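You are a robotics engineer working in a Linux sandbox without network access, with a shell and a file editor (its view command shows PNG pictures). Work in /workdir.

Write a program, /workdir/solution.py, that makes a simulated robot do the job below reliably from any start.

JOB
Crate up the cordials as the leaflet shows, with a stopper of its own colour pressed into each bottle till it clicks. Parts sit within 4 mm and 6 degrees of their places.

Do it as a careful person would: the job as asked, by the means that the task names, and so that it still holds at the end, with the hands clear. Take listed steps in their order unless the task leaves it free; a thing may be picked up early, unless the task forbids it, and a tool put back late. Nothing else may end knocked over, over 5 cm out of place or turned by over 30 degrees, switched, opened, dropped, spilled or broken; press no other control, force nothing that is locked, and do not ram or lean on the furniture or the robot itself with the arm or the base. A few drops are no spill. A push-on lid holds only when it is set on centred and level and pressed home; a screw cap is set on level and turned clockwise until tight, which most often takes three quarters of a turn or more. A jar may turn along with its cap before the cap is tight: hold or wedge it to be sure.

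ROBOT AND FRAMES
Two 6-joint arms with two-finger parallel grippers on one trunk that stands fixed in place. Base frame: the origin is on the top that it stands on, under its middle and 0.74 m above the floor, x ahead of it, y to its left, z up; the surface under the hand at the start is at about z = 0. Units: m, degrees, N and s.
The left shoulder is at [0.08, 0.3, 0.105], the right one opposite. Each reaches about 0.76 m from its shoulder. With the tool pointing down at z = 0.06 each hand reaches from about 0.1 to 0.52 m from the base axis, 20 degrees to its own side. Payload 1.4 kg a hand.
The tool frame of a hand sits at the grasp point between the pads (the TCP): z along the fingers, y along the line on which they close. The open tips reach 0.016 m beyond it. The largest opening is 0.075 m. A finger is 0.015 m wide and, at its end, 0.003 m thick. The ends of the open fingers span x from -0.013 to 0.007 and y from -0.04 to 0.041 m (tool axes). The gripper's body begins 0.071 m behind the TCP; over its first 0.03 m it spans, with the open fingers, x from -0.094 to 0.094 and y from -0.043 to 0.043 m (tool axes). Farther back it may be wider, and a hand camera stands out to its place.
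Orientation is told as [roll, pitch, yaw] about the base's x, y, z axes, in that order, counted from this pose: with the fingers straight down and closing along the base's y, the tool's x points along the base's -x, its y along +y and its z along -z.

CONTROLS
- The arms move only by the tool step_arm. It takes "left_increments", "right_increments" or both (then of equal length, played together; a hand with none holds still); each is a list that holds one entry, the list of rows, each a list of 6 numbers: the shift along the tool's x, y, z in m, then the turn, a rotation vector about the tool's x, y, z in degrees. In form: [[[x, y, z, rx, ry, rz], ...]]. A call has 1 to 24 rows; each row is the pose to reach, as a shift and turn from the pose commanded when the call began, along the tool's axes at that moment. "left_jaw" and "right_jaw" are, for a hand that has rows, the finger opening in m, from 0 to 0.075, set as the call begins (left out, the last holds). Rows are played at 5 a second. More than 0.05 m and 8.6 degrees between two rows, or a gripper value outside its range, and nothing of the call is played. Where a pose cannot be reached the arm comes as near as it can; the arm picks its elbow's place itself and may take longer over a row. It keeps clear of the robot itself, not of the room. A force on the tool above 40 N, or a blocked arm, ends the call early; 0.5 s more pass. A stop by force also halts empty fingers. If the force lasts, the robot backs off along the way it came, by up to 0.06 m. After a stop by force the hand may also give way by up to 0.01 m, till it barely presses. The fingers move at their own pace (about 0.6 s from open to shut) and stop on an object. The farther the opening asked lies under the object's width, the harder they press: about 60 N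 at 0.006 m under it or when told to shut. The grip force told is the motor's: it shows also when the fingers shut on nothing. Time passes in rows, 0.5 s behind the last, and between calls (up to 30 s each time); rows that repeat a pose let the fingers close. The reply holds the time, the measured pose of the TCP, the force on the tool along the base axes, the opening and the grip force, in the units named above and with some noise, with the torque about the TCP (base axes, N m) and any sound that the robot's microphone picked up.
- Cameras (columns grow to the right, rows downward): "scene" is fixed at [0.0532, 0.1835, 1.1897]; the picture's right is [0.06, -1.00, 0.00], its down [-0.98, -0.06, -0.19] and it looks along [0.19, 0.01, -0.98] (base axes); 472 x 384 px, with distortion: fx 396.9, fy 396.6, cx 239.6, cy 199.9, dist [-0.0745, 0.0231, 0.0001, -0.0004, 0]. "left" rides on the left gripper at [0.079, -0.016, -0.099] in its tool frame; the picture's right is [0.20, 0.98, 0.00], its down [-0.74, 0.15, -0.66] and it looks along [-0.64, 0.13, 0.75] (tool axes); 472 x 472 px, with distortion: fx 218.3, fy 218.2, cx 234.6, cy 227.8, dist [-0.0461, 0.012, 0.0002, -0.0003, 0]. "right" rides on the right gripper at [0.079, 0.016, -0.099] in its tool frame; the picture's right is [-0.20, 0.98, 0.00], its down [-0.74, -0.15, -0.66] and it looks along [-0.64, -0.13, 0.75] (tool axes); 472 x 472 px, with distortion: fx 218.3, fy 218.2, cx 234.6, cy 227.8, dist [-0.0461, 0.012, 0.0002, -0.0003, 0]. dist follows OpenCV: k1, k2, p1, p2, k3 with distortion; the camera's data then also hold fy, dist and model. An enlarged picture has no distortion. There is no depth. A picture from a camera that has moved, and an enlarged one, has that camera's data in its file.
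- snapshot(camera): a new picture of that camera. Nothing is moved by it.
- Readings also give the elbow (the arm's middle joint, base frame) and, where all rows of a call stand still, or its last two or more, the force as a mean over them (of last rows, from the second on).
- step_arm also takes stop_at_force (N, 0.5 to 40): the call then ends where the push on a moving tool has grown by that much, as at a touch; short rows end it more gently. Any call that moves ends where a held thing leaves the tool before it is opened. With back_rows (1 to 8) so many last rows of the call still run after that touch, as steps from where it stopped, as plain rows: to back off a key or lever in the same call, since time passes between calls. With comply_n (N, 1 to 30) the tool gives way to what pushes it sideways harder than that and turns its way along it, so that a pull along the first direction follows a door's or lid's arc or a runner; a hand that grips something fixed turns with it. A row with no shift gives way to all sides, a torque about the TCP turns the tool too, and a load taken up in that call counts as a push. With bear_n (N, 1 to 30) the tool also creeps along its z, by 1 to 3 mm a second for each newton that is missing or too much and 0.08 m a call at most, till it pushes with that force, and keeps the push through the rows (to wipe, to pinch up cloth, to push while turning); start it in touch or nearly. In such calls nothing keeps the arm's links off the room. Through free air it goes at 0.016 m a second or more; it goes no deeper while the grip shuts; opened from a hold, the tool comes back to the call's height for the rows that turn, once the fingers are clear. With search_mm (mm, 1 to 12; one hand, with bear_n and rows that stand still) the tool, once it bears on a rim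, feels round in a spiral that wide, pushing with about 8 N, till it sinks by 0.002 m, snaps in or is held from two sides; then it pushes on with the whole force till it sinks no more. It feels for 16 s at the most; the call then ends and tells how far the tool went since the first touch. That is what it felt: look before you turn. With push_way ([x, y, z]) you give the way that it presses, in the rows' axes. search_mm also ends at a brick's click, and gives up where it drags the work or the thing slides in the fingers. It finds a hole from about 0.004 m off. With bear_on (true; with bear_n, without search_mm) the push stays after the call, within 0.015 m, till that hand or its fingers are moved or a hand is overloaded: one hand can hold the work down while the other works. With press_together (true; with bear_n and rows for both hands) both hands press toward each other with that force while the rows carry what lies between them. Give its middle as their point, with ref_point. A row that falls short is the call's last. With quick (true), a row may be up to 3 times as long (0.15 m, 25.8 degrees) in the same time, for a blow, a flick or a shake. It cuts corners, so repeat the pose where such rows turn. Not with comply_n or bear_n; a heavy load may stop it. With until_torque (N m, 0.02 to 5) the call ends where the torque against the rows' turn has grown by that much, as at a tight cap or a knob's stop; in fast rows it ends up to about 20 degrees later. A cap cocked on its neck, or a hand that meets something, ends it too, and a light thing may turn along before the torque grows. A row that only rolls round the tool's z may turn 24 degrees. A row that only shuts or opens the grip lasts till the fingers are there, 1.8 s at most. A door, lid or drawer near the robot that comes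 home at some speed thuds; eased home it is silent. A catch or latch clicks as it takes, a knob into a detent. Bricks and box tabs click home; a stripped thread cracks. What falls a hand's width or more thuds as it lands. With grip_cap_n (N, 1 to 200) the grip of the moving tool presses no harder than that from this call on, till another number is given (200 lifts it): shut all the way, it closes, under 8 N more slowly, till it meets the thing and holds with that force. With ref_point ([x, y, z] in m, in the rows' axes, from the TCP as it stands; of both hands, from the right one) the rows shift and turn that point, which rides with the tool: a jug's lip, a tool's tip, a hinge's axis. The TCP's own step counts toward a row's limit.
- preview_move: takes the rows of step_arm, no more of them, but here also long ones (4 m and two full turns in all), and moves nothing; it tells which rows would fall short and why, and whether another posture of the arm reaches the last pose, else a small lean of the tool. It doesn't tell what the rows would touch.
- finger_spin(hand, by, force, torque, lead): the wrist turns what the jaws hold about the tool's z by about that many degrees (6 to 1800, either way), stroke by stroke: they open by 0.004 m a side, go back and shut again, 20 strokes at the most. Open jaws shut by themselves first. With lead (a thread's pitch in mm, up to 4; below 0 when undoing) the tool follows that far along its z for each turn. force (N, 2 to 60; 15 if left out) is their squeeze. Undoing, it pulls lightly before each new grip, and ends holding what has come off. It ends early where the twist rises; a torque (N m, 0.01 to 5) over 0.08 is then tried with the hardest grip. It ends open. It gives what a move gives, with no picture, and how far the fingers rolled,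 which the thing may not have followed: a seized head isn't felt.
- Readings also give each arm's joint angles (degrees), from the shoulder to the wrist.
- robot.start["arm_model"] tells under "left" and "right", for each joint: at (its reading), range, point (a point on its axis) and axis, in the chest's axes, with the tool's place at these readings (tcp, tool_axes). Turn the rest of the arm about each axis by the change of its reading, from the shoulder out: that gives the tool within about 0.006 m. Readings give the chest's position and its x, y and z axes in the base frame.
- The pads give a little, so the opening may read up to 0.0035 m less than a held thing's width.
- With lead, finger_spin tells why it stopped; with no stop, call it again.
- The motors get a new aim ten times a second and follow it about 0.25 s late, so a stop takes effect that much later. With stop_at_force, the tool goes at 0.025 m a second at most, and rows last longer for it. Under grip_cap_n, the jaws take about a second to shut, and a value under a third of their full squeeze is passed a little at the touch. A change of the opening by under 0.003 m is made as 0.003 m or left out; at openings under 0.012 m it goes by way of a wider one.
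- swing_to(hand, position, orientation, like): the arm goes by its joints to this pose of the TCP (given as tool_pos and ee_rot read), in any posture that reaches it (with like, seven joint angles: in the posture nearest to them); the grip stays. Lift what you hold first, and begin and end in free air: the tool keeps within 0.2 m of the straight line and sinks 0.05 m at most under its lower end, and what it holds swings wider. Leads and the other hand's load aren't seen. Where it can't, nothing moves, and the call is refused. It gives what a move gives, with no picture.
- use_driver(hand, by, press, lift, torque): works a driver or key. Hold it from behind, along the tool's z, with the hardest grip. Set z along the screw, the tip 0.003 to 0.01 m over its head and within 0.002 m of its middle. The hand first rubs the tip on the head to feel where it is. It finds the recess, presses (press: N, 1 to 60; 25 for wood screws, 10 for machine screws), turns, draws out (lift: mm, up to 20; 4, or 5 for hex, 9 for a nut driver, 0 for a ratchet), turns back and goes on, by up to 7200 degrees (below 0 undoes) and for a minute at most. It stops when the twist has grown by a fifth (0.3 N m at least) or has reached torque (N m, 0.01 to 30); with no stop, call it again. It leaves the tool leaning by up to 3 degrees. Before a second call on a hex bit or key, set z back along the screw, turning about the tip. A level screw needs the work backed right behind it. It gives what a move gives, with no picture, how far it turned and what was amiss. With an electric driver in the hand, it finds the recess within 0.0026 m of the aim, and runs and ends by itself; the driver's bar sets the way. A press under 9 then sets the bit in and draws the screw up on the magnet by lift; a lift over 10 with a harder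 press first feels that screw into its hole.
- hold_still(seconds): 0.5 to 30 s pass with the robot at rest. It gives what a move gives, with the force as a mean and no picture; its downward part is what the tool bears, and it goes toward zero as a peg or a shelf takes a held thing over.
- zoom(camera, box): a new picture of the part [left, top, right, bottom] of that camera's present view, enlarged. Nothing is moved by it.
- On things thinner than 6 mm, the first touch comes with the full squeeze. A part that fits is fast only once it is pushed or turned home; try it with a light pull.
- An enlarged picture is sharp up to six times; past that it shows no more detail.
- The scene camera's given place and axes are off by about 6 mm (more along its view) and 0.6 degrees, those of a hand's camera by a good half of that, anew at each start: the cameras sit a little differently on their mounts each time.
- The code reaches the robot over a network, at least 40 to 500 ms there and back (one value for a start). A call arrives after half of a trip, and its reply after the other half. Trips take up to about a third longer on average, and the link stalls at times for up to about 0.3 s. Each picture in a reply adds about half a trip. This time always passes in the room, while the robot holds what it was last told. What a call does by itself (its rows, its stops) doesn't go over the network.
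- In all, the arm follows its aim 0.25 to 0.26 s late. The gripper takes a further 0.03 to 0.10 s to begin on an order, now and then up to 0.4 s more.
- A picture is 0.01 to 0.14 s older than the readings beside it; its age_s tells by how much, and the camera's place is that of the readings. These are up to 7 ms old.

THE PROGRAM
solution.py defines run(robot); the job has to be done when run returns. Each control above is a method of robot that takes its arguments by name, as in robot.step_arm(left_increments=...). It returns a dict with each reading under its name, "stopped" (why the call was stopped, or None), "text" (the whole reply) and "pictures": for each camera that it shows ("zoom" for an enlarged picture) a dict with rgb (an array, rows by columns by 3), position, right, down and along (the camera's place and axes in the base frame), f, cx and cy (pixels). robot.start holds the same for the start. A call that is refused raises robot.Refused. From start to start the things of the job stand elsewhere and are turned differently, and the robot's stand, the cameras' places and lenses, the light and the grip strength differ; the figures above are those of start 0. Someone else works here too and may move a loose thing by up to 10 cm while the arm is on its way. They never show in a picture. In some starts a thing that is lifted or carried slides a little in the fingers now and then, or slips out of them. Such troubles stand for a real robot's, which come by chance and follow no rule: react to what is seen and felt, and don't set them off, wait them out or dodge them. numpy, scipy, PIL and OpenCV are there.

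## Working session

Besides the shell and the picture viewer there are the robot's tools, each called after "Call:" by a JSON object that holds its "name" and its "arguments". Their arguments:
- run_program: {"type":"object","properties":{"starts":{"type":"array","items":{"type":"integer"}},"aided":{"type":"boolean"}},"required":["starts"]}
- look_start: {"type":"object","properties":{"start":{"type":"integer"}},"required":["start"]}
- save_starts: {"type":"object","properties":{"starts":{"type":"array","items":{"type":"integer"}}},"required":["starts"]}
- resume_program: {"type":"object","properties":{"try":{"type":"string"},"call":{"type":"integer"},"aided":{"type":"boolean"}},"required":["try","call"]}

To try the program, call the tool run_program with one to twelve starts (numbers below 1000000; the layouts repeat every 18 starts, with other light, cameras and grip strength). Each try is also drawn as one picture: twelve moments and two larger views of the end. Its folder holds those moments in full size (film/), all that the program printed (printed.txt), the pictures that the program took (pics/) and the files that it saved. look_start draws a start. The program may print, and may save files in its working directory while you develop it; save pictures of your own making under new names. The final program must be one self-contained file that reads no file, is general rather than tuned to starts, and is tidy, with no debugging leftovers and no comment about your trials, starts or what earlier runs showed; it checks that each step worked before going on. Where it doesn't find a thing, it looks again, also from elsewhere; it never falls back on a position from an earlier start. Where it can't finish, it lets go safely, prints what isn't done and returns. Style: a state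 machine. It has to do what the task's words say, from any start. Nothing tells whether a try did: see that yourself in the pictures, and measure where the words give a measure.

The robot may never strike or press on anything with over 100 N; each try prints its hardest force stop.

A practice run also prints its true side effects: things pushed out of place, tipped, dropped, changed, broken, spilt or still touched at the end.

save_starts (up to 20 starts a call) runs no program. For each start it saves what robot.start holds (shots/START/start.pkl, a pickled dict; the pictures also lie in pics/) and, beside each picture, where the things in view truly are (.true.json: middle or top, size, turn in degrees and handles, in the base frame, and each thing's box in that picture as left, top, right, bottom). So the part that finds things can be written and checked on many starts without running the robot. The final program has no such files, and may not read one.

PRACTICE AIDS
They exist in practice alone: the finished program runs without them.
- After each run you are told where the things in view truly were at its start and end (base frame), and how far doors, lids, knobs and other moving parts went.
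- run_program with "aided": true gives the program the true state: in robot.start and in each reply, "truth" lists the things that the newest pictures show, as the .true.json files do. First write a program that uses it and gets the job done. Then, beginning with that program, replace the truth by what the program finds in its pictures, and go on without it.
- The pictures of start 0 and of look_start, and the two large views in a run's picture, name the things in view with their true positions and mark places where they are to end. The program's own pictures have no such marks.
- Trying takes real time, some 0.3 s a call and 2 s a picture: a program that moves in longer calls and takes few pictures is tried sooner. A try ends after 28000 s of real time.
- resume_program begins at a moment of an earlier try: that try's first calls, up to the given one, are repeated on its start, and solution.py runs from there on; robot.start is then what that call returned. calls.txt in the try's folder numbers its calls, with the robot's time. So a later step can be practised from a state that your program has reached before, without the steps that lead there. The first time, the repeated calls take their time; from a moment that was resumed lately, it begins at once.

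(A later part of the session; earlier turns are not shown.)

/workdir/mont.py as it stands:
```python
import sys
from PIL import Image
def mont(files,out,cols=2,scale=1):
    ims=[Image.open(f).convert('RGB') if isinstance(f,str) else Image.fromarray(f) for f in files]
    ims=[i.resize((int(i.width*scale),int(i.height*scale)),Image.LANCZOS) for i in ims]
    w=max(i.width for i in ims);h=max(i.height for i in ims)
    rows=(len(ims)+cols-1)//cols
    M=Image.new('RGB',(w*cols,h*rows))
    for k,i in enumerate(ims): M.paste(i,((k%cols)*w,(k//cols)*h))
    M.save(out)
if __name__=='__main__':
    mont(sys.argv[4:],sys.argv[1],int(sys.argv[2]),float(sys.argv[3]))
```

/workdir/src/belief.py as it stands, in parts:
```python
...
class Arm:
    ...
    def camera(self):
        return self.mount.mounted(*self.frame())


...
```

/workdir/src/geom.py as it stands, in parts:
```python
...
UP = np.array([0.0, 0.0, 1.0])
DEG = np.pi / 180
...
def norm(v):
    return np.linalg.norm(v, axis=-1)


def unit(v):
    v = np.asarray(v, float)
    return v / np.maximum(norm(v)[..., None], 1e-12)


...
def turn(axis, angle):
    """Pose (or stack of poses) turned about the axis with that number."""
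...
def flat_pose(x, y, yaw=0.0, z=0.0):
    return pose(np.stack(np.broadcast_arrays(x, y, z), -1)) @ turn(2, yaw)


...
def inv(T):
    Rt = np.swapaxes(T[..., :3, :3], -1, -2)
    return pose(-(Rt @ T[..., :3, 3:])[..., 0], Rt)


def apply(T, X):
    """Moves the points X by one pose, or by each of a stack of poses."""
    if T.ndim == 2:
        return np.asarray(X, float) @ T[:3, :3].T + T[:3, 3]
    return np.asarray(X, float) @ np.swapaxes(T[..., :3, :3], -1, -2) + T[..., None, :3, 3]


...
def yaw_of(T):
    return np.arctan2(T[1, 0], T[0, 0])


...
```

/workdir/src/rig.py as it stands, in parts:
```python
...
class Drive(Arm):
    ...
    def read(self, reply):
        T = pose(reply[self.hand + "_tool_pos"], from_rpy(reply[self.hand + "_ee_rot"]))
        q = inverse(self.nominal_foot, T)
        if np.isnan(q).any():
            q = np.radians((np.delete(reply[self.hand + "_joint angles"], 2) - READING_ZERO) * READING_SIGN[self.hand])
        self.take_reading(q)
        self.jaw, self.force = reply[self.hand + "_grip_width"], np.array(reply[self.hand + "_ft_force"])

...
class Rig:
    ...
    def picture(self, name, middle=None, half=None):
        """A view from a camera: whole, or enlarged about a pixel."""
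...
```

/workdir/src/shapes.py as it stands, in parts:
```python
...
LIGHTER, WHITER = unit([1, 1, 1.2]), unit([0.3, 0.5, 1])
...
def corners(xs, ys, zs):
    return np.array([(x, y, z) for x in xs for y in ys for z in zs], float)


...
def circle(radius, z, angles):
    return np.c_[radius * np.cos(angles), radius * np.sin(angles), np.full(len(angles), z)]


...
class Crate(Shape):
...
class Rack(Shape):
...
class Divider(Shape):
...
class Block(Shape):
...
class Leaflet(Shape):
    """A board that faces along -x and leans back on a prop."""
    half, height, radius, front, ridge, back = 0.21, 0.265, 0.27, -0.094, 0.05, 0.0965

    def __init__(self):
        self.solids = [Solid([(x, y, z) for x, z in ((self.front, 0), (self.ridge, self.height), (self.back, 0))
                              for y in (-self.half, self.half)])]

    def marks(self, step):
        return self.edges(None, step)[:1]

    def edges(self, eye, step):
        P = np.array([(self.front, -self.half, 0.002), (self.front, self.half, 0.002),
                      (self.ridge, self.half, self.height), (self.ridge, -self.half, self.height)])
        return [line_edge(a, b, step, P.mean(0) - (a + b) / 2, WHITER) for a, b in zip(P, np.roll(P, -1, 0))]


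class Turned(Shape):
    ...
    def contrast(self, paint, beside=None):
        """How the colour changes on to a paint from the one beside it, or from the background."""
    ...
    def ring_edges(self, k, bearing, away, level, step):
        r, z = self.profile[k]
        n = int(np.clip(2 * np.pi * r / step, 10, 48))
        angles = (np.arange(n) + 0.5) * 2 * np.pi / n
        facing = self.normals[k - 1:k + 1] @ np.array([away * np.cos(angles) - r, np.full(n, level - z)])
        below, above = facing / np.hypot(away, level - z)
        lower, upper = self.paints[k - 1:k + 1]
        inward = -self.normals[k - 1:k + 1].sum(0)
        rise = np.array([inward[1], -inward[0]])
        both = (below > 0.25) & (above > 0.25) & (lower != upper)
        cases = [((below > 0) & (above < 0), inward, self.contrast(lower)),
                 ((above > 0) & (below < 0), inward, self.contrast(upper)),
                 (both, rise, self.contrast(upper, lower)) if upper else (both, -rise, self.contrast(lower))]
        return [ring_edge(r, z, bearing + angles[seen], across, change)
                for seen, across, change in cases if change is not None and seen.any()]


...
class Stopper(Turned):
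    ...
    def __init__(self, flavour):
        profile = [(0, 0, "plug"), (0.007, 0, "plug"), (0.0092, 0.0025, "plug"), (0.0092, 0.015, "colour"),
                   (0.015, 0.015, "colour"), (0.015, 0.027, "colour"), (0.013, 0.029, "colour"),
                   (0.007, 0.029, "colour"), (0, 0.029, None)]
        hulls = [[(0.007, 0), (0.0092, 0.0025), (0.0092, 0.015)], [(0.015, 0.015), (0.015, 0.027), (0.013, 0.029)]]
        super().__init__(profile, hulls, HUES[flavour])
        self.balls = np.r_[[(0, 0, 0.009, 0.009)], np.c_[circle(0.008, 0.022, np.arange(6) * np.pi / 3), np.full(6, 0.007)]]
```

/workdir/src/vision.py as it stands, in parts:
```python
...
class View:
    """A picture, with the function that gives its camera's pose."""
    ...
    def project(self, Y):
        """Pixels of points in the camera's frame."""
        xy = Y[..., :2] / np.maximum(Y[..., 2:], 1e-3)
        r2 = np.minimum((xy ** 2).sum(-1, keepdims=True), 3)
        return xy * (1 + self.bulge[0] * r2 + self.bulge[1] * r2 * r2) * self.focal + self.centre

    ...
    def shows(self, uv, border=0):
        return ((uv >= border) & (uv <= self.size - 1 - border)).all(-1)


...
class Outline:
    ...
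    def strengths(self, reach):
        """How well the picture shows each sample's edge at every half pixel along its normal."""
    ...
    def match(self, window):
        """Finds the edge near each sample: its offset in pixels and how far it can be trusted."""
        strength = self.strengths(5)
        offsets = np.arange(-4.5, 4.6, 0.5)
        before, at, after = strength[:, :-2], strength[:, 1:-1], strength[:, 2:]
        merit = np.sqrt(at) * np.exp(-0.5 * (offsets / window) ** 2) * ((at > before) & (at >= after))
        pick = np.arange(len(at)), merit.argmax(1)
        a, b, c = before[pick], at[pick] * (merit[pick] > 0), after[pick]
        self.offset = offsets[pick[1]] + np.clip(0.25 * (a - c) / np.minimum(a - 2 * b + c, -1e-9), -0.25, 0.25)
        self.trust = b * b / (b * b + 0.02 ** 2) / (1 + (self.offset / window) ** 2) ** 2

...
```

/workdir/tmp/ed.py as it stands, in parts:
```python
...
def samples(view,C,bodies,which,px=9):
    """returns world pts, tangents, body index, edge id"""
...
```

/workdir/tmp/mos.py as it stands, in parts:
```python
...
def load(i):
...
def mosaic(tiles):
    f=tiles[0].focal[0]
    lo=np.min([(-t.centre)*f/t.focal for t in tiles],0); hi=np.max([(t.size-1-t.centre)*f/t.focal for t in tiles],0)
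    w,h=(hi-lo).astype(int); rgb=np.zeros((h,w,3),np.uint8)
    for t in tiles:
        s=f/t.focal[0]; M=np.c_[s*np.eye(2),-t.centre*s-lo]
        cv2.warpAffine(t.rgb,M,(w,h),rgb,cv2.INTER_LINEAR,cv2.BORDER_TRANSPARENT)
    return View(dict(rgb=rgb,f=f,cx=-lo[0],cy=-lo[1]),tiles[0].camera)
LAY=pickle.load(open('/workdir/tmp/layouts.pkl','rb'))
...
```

View /workdir/tmp/a.png

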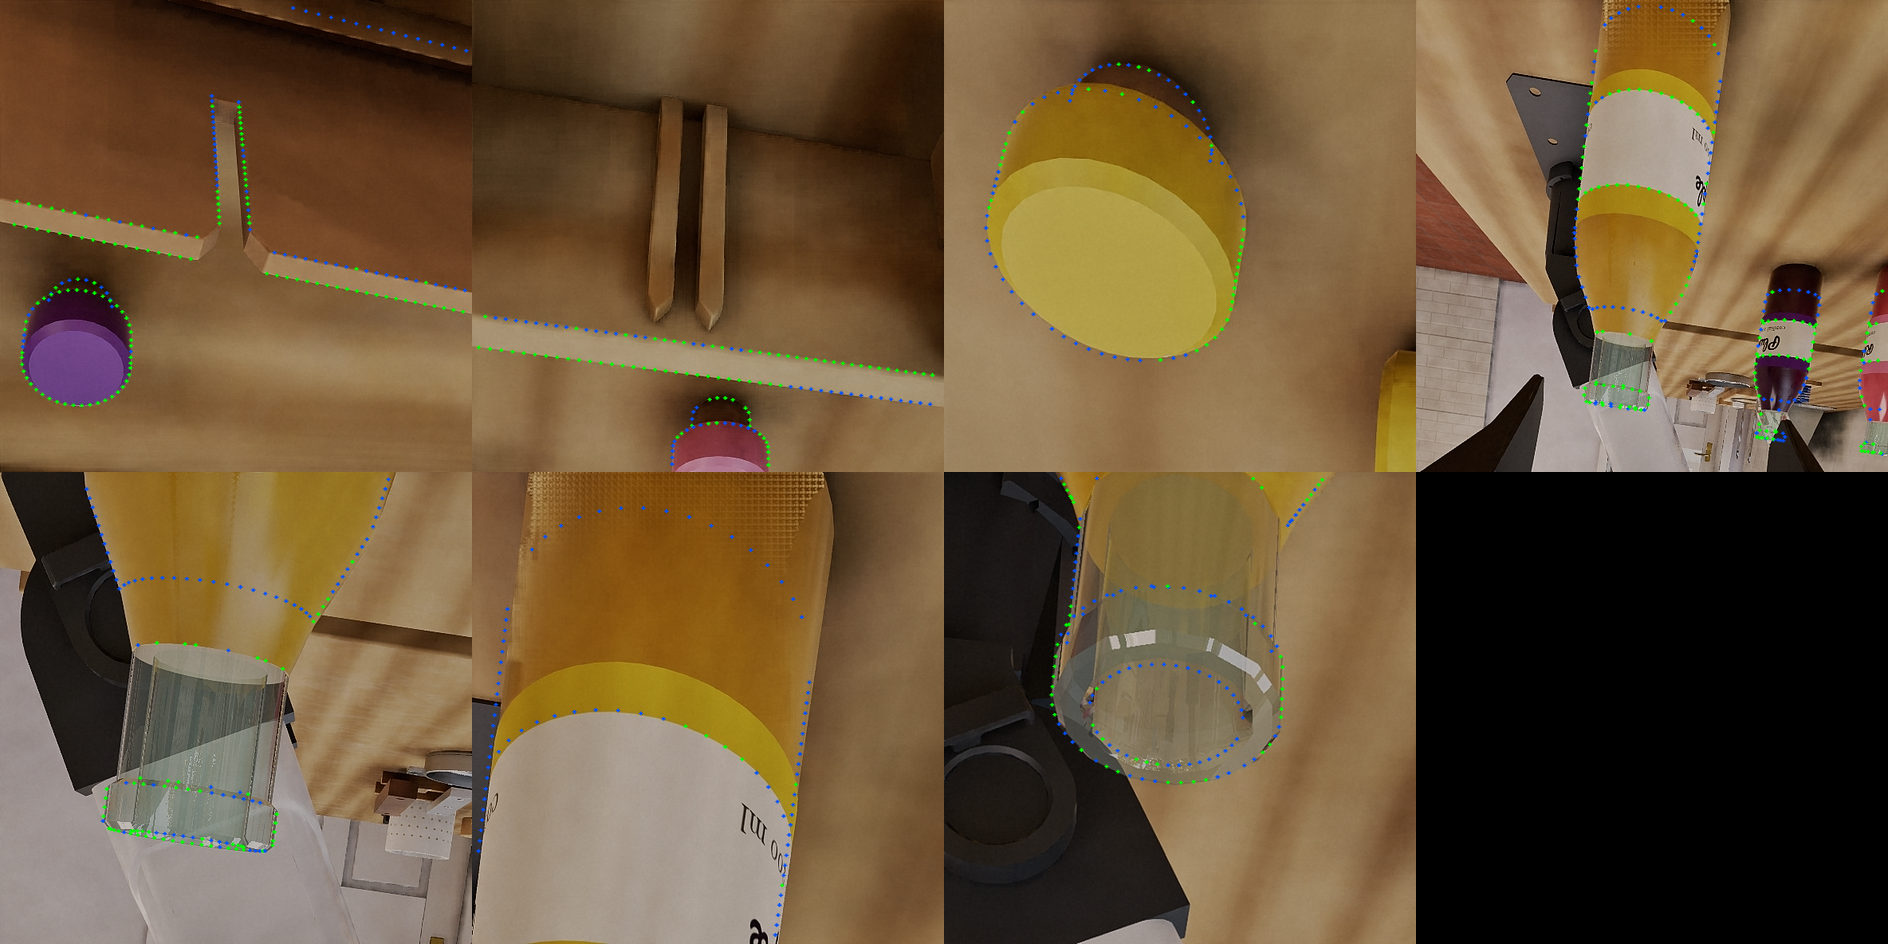

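```bash
cd /workdir; python3 - <<'E'
s=open('src/shapes.py').read()
s=s.replace("both = (below > 0.25) & (above > 0.25) & (lower != upper)","both = (below > 0.25) & (above > 0.25) & bool(lower and upper and lower != upper)")
s=s.replace("(both, rise, self.contrast(upper, lower)) if upper else (both, -rise, self.contrast(lower))]","(both, rise, self.contrast(upper, lower) if both.any() else None)]")
s=s.replace('(0.0092, 0.015, "colour"),\n                   (0.015, 0.015, "colour")','(0.0092, 0.0146, "colour"),\n                   (0.015, 0.0146, "colour")')
s=s.replace("half, height, radius, front, ridge, back = 0.21, 0.265, 0.27, -0.094, 0.05, 0.0965","half, height, radius, front, ridge, back = 0.21, 0.265, 0.27, -0.0965, 0.05, 0.0965")
open('src/shapes.py','w').write(s)
s=open('src/vision.py').read()
s=s.replace("""        strength = self.strengths(5)
""","""        strength, window = self.strengths(5), window * (1 + 0.00025 * min(self.scale, 5000))
""")
open('src/vision.py','w').write(s)
E
cat > src/survey.py <<'E'
from rig import *

# ---------------------------------------------------------------- finding things in a view

TABLE = np.array([[0.0, 0.8], [-0.72, 0.72]])
TABLE_POINTS = corners(np.arange(0.06, 0.77, 0.03), np.arange(-0.66, 0.67, 0.03), [0.0])


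def stitched(tiles):
    """One view from enlarged parts of the same camera's picture."""
    focal = tiles[0].focal[0]
    low = np.min([-tile.centre * focal / tile.focal for tile in tiles], 0)
    high = np.max([(tile.size - 1 - tile.centre) * focal / tile.focal for tile in tiles], 0)
    width, height = (high - low).astype(int)
    rgb = np.zeros((height, width, 3), np.uint8)
    for tile in tiles:
        scale = focal / tile.focal[0]
        shift = np.c_[scale * np.eye(2), -tile.centre * scale - low]
        cv2.warpAffine(tile.rgb, shift, (width, height), rgb, cv2.INTER_LINEAR, cv2.BORDER_TRANSPARENT)
    return View({"rgb": rgb, "f": focal, "cx": -low[0], "cy": -low[1]}, tiles[0].camera)


class Cover:
    """The pixels of a view that show neither the robot nor a thing that was struck out."""

    def __init__(self, view, balls):
        self.view, self.back = view, inv(view.camera()[0])
        self.open = view.rgb.any(2).astype(np.uint8)
        Y = apply(self.back, balls[:, :3])
        for uv, y, radius in zip(view.project(Y), Y, balls[:, 3]):
            if y[2] > max(radius, 0.4 * norm(y)):
                size = view.focal[0] * (radius + 0.004) * norm(y) / y[2] ** 2
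                cv2.circle(self.open, (int(uv[0]), int(uv[1])), int(size), 0, -1)

    def strike(self, thing, grown=0.004):
        for solid in thing.shape.solids:
            Y = apply(self.back @ thing.pose, solid.corners + grown * unit(solid.corners - solid.corners.mean(0)))
            Y = Y[Y[:, 2] > 0.02]
            if len(Y) > 2:
                uv = np.clip(self.view.project(Y), -5000, 5000).astype(np.int32)
                cv2.fillConvexPoly(self.open, cv2.convexHull(uv), 0)

    def sample(self, image, uv):
        """Values of an image at the pixels uv; zero where these are covered or outside."""
        u, v = np.moveaxis(np.clip(uv + 0.5, 0, self.view.size - 1).astype(int), -1, 0)
        return image[v, u] * self.open[v, u] * self.view.shows(uv)


class Paints(Cover):
    """Finds bottles and stoppers by their colours, which are told against that of the table's wood."""

    def __init__(self, view, balls, struck):
        super().__init__(view, balls)
        for thing in struck:
            self.strike(thing)
        log = cv2.GaussianBlur(np.log(view.rgb.astype(np.float32) + 10), (0, 0), 0.8)
        Y = apply(self.back, TABLE_POINTS)
        uv = view.project(Y[Y[:, 2] > 0.05])
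        uv = uv[self.sample(self.open, uv) > 0].astype(int)
        table = log[uv[:, 1], uv[:, 0]] if len(uv) > 20 else log.reshape(-1, 3)[::50]
        red, green, blue = np.moveaxis(log - np.median(table, 0), -1, 0)
        yellow = (green - blue) - 1.3 * (red - green)
        reddish, dark = np.minimum(-yellow - 0.42, red - green), -0.22 - red - 0.35 * (green - blue + 0.4)
        maps = {"apple": yellow - 0.3, "plum": np.minimum(reddish, dark), "rhubarb": np.minimum(reddish, 0.25 - dark),
                "white": np.minimum(blue - red - 0.2, 0.35 - np.abs(yellow))}
        self.maps = {paint: np.clip(values / 0.1, -1, 1) for paint, values in maps.items()}

    def judge(self, thing, poses):
        """For each pose: the area of the thing's paint that the view bears out, and the area that should show."""
        patches, M = thing.shape.patches, self.back @ poses
        Y = apply(M, patches[:, :3])
        normals = patches[:, 3:6] @ np.swapaxes(M[:, :3, :3], 1, 2)
        areas = np.maximum(-(normals * unit(Y)).sum(-1), 0) * (Y[..., 2] > 0.03) + 1e-12
        uv, colour, whole = self.view.project(Y), self.maps[thing.flavour], areas.sum(1)
        values = np.where(patches[:, 6] > 0, self.sample(self.maps["white"], uv), self.sample(colour, uv))
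        middle = np.einsum("np,npi->ni", areas, uv) / whole[:, None]
        scatter = np.einsum("np,npi,npj->nij", areas / whole[:, None], uv - middle[:, None], uv - middle[:, None])
        ring = circle(3, 0, np.arange(12) * np.pi / 6)[:, :2]
        halo = middle[:, None] + ring @ np.swapaxes(np.linalg.cholesky(scatter + 0.1 * np.eye(2)), 1, 2)
        spill = np.maximum(self.sample(colour, halo), 0).mean(1)
        return (areas * values).sum(1) - spill * whole, whole

    def search(self, thing, rest, rng):
        """The best pose for a thing that rests in this way, with the two areas for it."""
        v, u = np.nonzero((self.maps[thing.flavour] > 0.5) & (self.open > 0))
        count, lying = 900, rest[2, 2] ** 2 < 0.99
        if len(u) < 12:
            return None
        pick, eye = rng.integers(len(u), size=count), inv(self.back)[:3, 3]
        rays, yaws = self.view.rays(np.c_[u[pick], v[pick]]), rng.uniform(-np.pi, np.pi, count) * lying
        points = apply(rest, rng.choice(thing.shape.patches[thing.shape.patches[:, 6] == 0, :3], count))
        points = (turn(2, yaws)[:, :3, :3] @ points[..., None])[..., 0]
        places = eye + rays * ((points[:, 2] - eye[2]) / np.minimum(rays[:, 2], -1e-3))[:, None] - points
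        tries = np.c_[places[:, :2], yaws]
        for size in thing.shape.radius * np.array([0.3, 0.15, 0.08, 0.04, 0]):
            tries = tries[((tries[:, :2] > TABLE[:, 0]) & (tries[:, :2] < TABLE[:, 1])).all(1)]
            if not len(tries):
                return None
            shown, whole = self.judge(thing, flat_pose(*tries.T) @ rest)
            order = np.argsort(-shown)[:25]
            best, areas = tries[order], (shown[order[0]], whole[order[0]])
            noise = rng.normal(size=(200, 3)) * size * [1, 1, 2 * lying / thing.shape.radius]
            tries = np.r_[best, best[(len(best) * rng.random(200) ** 2).astype(int)] + noise]
        return (flat_pose(*best[0]) @ rest, *areas)


class Marks(Cover):
    """Finds wooden things and the leaflet by their level edges, on a map of the table for each height."""
    CELL, BINS = 0.003, 24

    def __init__(self, view, balls):
        super().__init__(view, balls)
        self.levels, self.channels = {}, {}
        self.axes = [np.arange(low - 0.24, high + 0.24, self.CELL / 2) for low, high in TABLE]

    def level(self, z, change):
        """Slopes of the colour along x and y, and how far each place can be seen."""
        if (z, change) not in self.levels:
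            Y = apply(self.back, np.stack(np.broadcast_arrays(self.axes[0][:, None], self.axes[1], z), -1))
            uv = self.view.project(Y).astype(np.float32)
            image = cv2.remap(self.view.log @ np.float32(change), uv, None, cv2.INTER_LINEAR)
            image = cv2.GaussianBlur(image, (0, 0), 0.7) - cv2.GaussianBlur(image, (0, 0), 3)
            seen = cv2.erode(self.sample(self.open, uv) * (Y[..., 2] > 0.05), np.ones((5, 5)))
            self.levels[z, change] = (*np.gradient(image), seen)
        return self.levels[z, change]

    def channel(self, z, change, way):
        """How well each place shows an edge that faces this way."""
        if not any(change):
            return np.maximum(*(self.channel(z, tuple(LIGHTER), (way + k) % self.BINS) for k in (0, self.BINS // 2)))
        if (z, change, way) not in self.channels:
            (gx, gy, seen), angle = self.level(z, change), 2 * np.pi * way / self.BINS
            c, s = np.float32([np.cos(angle), np.sin(angle)])
            slope = np.maximum(gx * c + gy * s - 1.5 * np.abs(gy * c - gx * s), 0)
            merit = np.where(seen, cv2.dilate(slope / (slope + 0.03), np.ones((3, 3))), np.float32(0.2))
            self.channels[z, change, way] = np.ascontiguousarray(merit[::2, ::2])
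        return self.channels[z, change, way]

    def search(self, marks, count=4):
        """The best few poses for a set of edge samples."""
        found, pad = [], round(0.24 / self.CELL)
        rows, columns = ((TABLE[:, 1] - TABLE[:, 0]) / self.CELL).astype(int) - 1
        step = 0.006 / norm(marks[:, :2]).max()
        for yaw in np.arange(-np.pi, np.pi, step):
            T, total = turn(2, yaw), np.zeros((rows, columns), np.float32)
            cells = np.round(apply(T, marks[:, :3])[:, :2] / self.CELL).astype(int) + pad
            across = apply(T, np.where(marks[:, 9:].any(1)[:, None], marks[:, 6:9], np.cross(UP, marks[:, 3:6])))
            ways = np.round(np.arctan2(across[:, 1], across[:, 0]) * self.BINS / 2 / np.pi).astype(int) % self.BINS
            for (i, j), way, mark in zip(cells, ways, marks):
                total += self.channel(round(mark[2], 3), tuple(mark[9:]), way)[i:i + rows, j:j + columns]
            cell = np.unravel_index(total.argmax(), total.shape)
            found.append((total[cell] / len(marks), flat_pose(*(TABLE[:, 0] + self.CELL * np.array(cell)), yaw)))
        best = []
        for merit, T in sorted(found, key=lambda entry: -entry[0]):
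            if all(np.abs(T - other).max() > 0.2 or norm((T - other)[:3, 3]) > 0.02 for _, other in best):
                best.append((merit, T))
        return best[:count]
E
cat > tmp/t.py <<'E'
from dev import *
sys.path.insert(0,'tmp')
from mos import *
from survey import *
import time
for i in range(18):
    rig,views,balls=load(i); v=mosaic(views[1:10]); t0=time.time(); M=Marks(v,balls[0]); out=''
    for name,marks in (('crate',Crate().marks(.02)),('block',Block().marks(.03)),('leaflet',Leaflet().marks(.015)),('rack',None)):
        if marks is None:
            marks=Rack().marks(.03)
            for y,d in ((.05,Divider(.171,(),True)),(0,Divider(.112,(),True)),(-.05,Divider(.112,(),True))):
                marks+=[e+np.r_[0,y,.012,np.zeros(9)] for e in d.marks(.015)[::2]]
        b=M.search(np.concatenate(marks),3)
        out+=' | %s %.3f %.3f %4.0f '%(name[0],*b[0][1][:2,3],yaw_of(b[0][1])/DEG)+' '.join('%.2f'%m for m,T in b)
        x=[x for x in LAY[i] if x['name'].endswith('crate' if name=='crate' else 'short divider' if name=='rack' else name)]
        if x: out+=' e%2.0f'%(1e3*min(norm(y['centre'][:2]-b[0][1][:2,3]) for y in x))
    print(i,'%.1fs'%(time.time()-t0),out)
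E
./py tmp/t.py
```

```text
0 3.4s  | c 0.390 0.273 -180 0.90 0.90 0.62 e 7 | b 0.252 0.201  -90 0.95 0.95 0.49 | l 0.771 -0.651  -93 0.95 0.94 0.92 | r 0.384 0.453  -93 0.83 0.76 0.64 e 6
1 2.9s  | c 0.561 0.036 -164 0.88 0.87 0.53 e 2 | b 0.246 0.099   90 0.69 0.69 0.51 e 1 | l 0.306 -0.600 -122 0.94 0.93 0.93 e1101 | r 0.360 0.396  -64 0.83 0.75 0.62 e 3
2 2.8s  | c 0.396 -0.078  -81 0.88 0.87 0.57 e 9 | b 0.252 0.000  -90 0.94 0.94 0.52 | l 0.645 0.297    1 0.94 0.92 0.87 | r 0.405 0.279  -71 0.82 0.79 0.63 e15
3 2.9s  | c 0.408 0.012   87 0.85 0.85 0.61 e 9 | b 0.267 -0.048   90 0.94 0.93 0.48 | l 0.639 0.258   -2 0.92 0.92 0.92 | r 0.336 0.261 -100 0.82 0.75 0.58 e12
4 2.7s  | c 0.402 -0.120   56 0.89 0.89 0.56 e 6 | b 0.255 -0.096  -90 0.94 0.93 0.48 | l 0.441 -0.660   90 0.95 0.93 0.93 | r 0.456 0.123  -90 0.83 0.76 0.61 e11
5 2.9s  | c 0.426 0.129  -15 0.84 0.84 0.65 e 9 | b 0.648 0.339   86 0.51 0.51 0.49 | l 0.483 -0.453   90 0.95 0.93 0.90 | r 0.432 0.375 -113 0.87 0.85 0.66 e 8
6 3.2s  | c 0.396 0.198  -90 0.88 0.88 0.55 e 8 | b 0.240 0.195  -90 0.71 0.70 0.48 | l 0.357 -0.354   90 0.93 0.92 0.88 | r 0.345 0.498  -90 0.81 0.74 0.60 e12
7 3.0s  | c 0.396 0.240  -81 0.85 0.85 0.55 e13 | b 0.246 0.231  -90 0.91 0.89 0.52 | l 0.621 0.555    9 0.94 0.94 0.94 | r 0.390 0.486  -71 0.80 0.75 0.66 e 8
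8 3.5s  | c 0.417 -0.027   -9 0.85 0.85 0.62 e13 | b 0.312 -0.165  -45 0.94 0.94 0.51 | l 0.663 -0.591  134 0.96 0.95 0.90 e985 | r 0.231 0.171  -29 0.86 0.84 0.63 e19
9 3.0s  | c 0.363 0.201   96 0.85 0.85 0.64 e 2 | b 0.243 0.204  -90 0.94 0.94 0.53 | l 0.642 0.537    1 0.95 0.89 0.89 | r 0.417 0.495  -71 0.85 0.81 0.73 e 5
10 2.7s  | c 0.366 0.012  -77 0.62 0.62 0.56 e 1 | b 0.687 0.201 -121 0.50 0.49 0.48 e486 | l 0.423 -0.549   90 0.93 0.90 0.90 | r 0.429 0.273  -71 0.77 0.73 0.63 e 6
11 3.3s  | c 0.402 0.111 -164 0.88 0.88 0.58 e 4 | b 0.249 0.102  -90 0.95 0.95 0.51 | l 0.537 -0.456   90 0.94 0.94 0.93 | r 0.384 0.348 -103 0.83 0.79 0.64 e 8
12 3.4s  | c 0.384 -0.225  -87 0.90 0.90 0.63 e 7 | b 0.252 -0.198  -90 0.92 0.92 0.59 e 7 | l 0.630 0.087    9 0.94 0.94 0.92 | r 0.321 0.081 -125 0.91 0.87 0.69 e 9
13 3.3s  | c 0.393 -0.141 -146 0.90 0.90 0.62 e 8 | b 0.240 -0.108  -90 0.95 0.94 0.49 | l 0.240 0.543  137 0.94 0.94 0.93 | r 0.417 0.177  -74 0.83 0.77 0.62 e 6
14 3.4s  | c 0.405 0.024   87 0.88 0.88 0.54 e10 | b 0.237 0.024  -88 0.94 0.94 0.49 | l 0.285 0.564  -90 0.93 0.93 0.89 | r 0.387 0.258  -87 0.71 0.67 0.66 e12
15 3.2s  | c 0.369 -0.069  -81 0.87 0.87 0.60 e13 | b 0.582 0.186   90 0.48 0.47 0.45 | l 0.621 0.171   -2 0.94 0.94 0.92 e11 | r 0.333 0.162  -93 0.83 0.78 0.64 e13
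16 3.5s  | c 0.348 -0.168   90 0.88 0.88 0.59 e12 | b 0.246 -0.213   90 0.94 0.94 0.49 | l 0.636 0.045    4 0.94 0.94 0.94 | r 0.438 0.075  -87 0.85 0.78 0.67 e 6
17 3.2s  | c 0.564 -0.213  -59 0.88 0.86 0.64 e 9 | b 0.243 -0.102  -90 0.95 0.93 0.52 | l 0.687 -0.444 -180 0.96 0.95 0.95 | r 0.309 0.189 -122 0.91 0.87 0.62 e 6
```

```bash
cd /workdir; cat > tmp/t2.py <<'E'
from dev import *
sys.path.insert(0,'tmp')
from mos import *
ims=[]
for i in (1,5,10,15,6,14):
    rig,views,balls=load(i); print(i,views[0].camera()[0][:3,3]); ims+=[views[0].rgb,views[-1].rgb]
mont(ims,'tmp/a.png',4,1)
E
./py tmp/t2.py
```

```text
1 [-0.1453 -0.6318  1.1725]
5 [-0.2736  0.7792  1.181 ]
10 [-0.2822  0.6552  1.1216]
15 [0.0029 0.9744 0.9766]
6 [-0.0051  0.3294  1.1107]
14 [0.0119 0.1772 1.1435]
```

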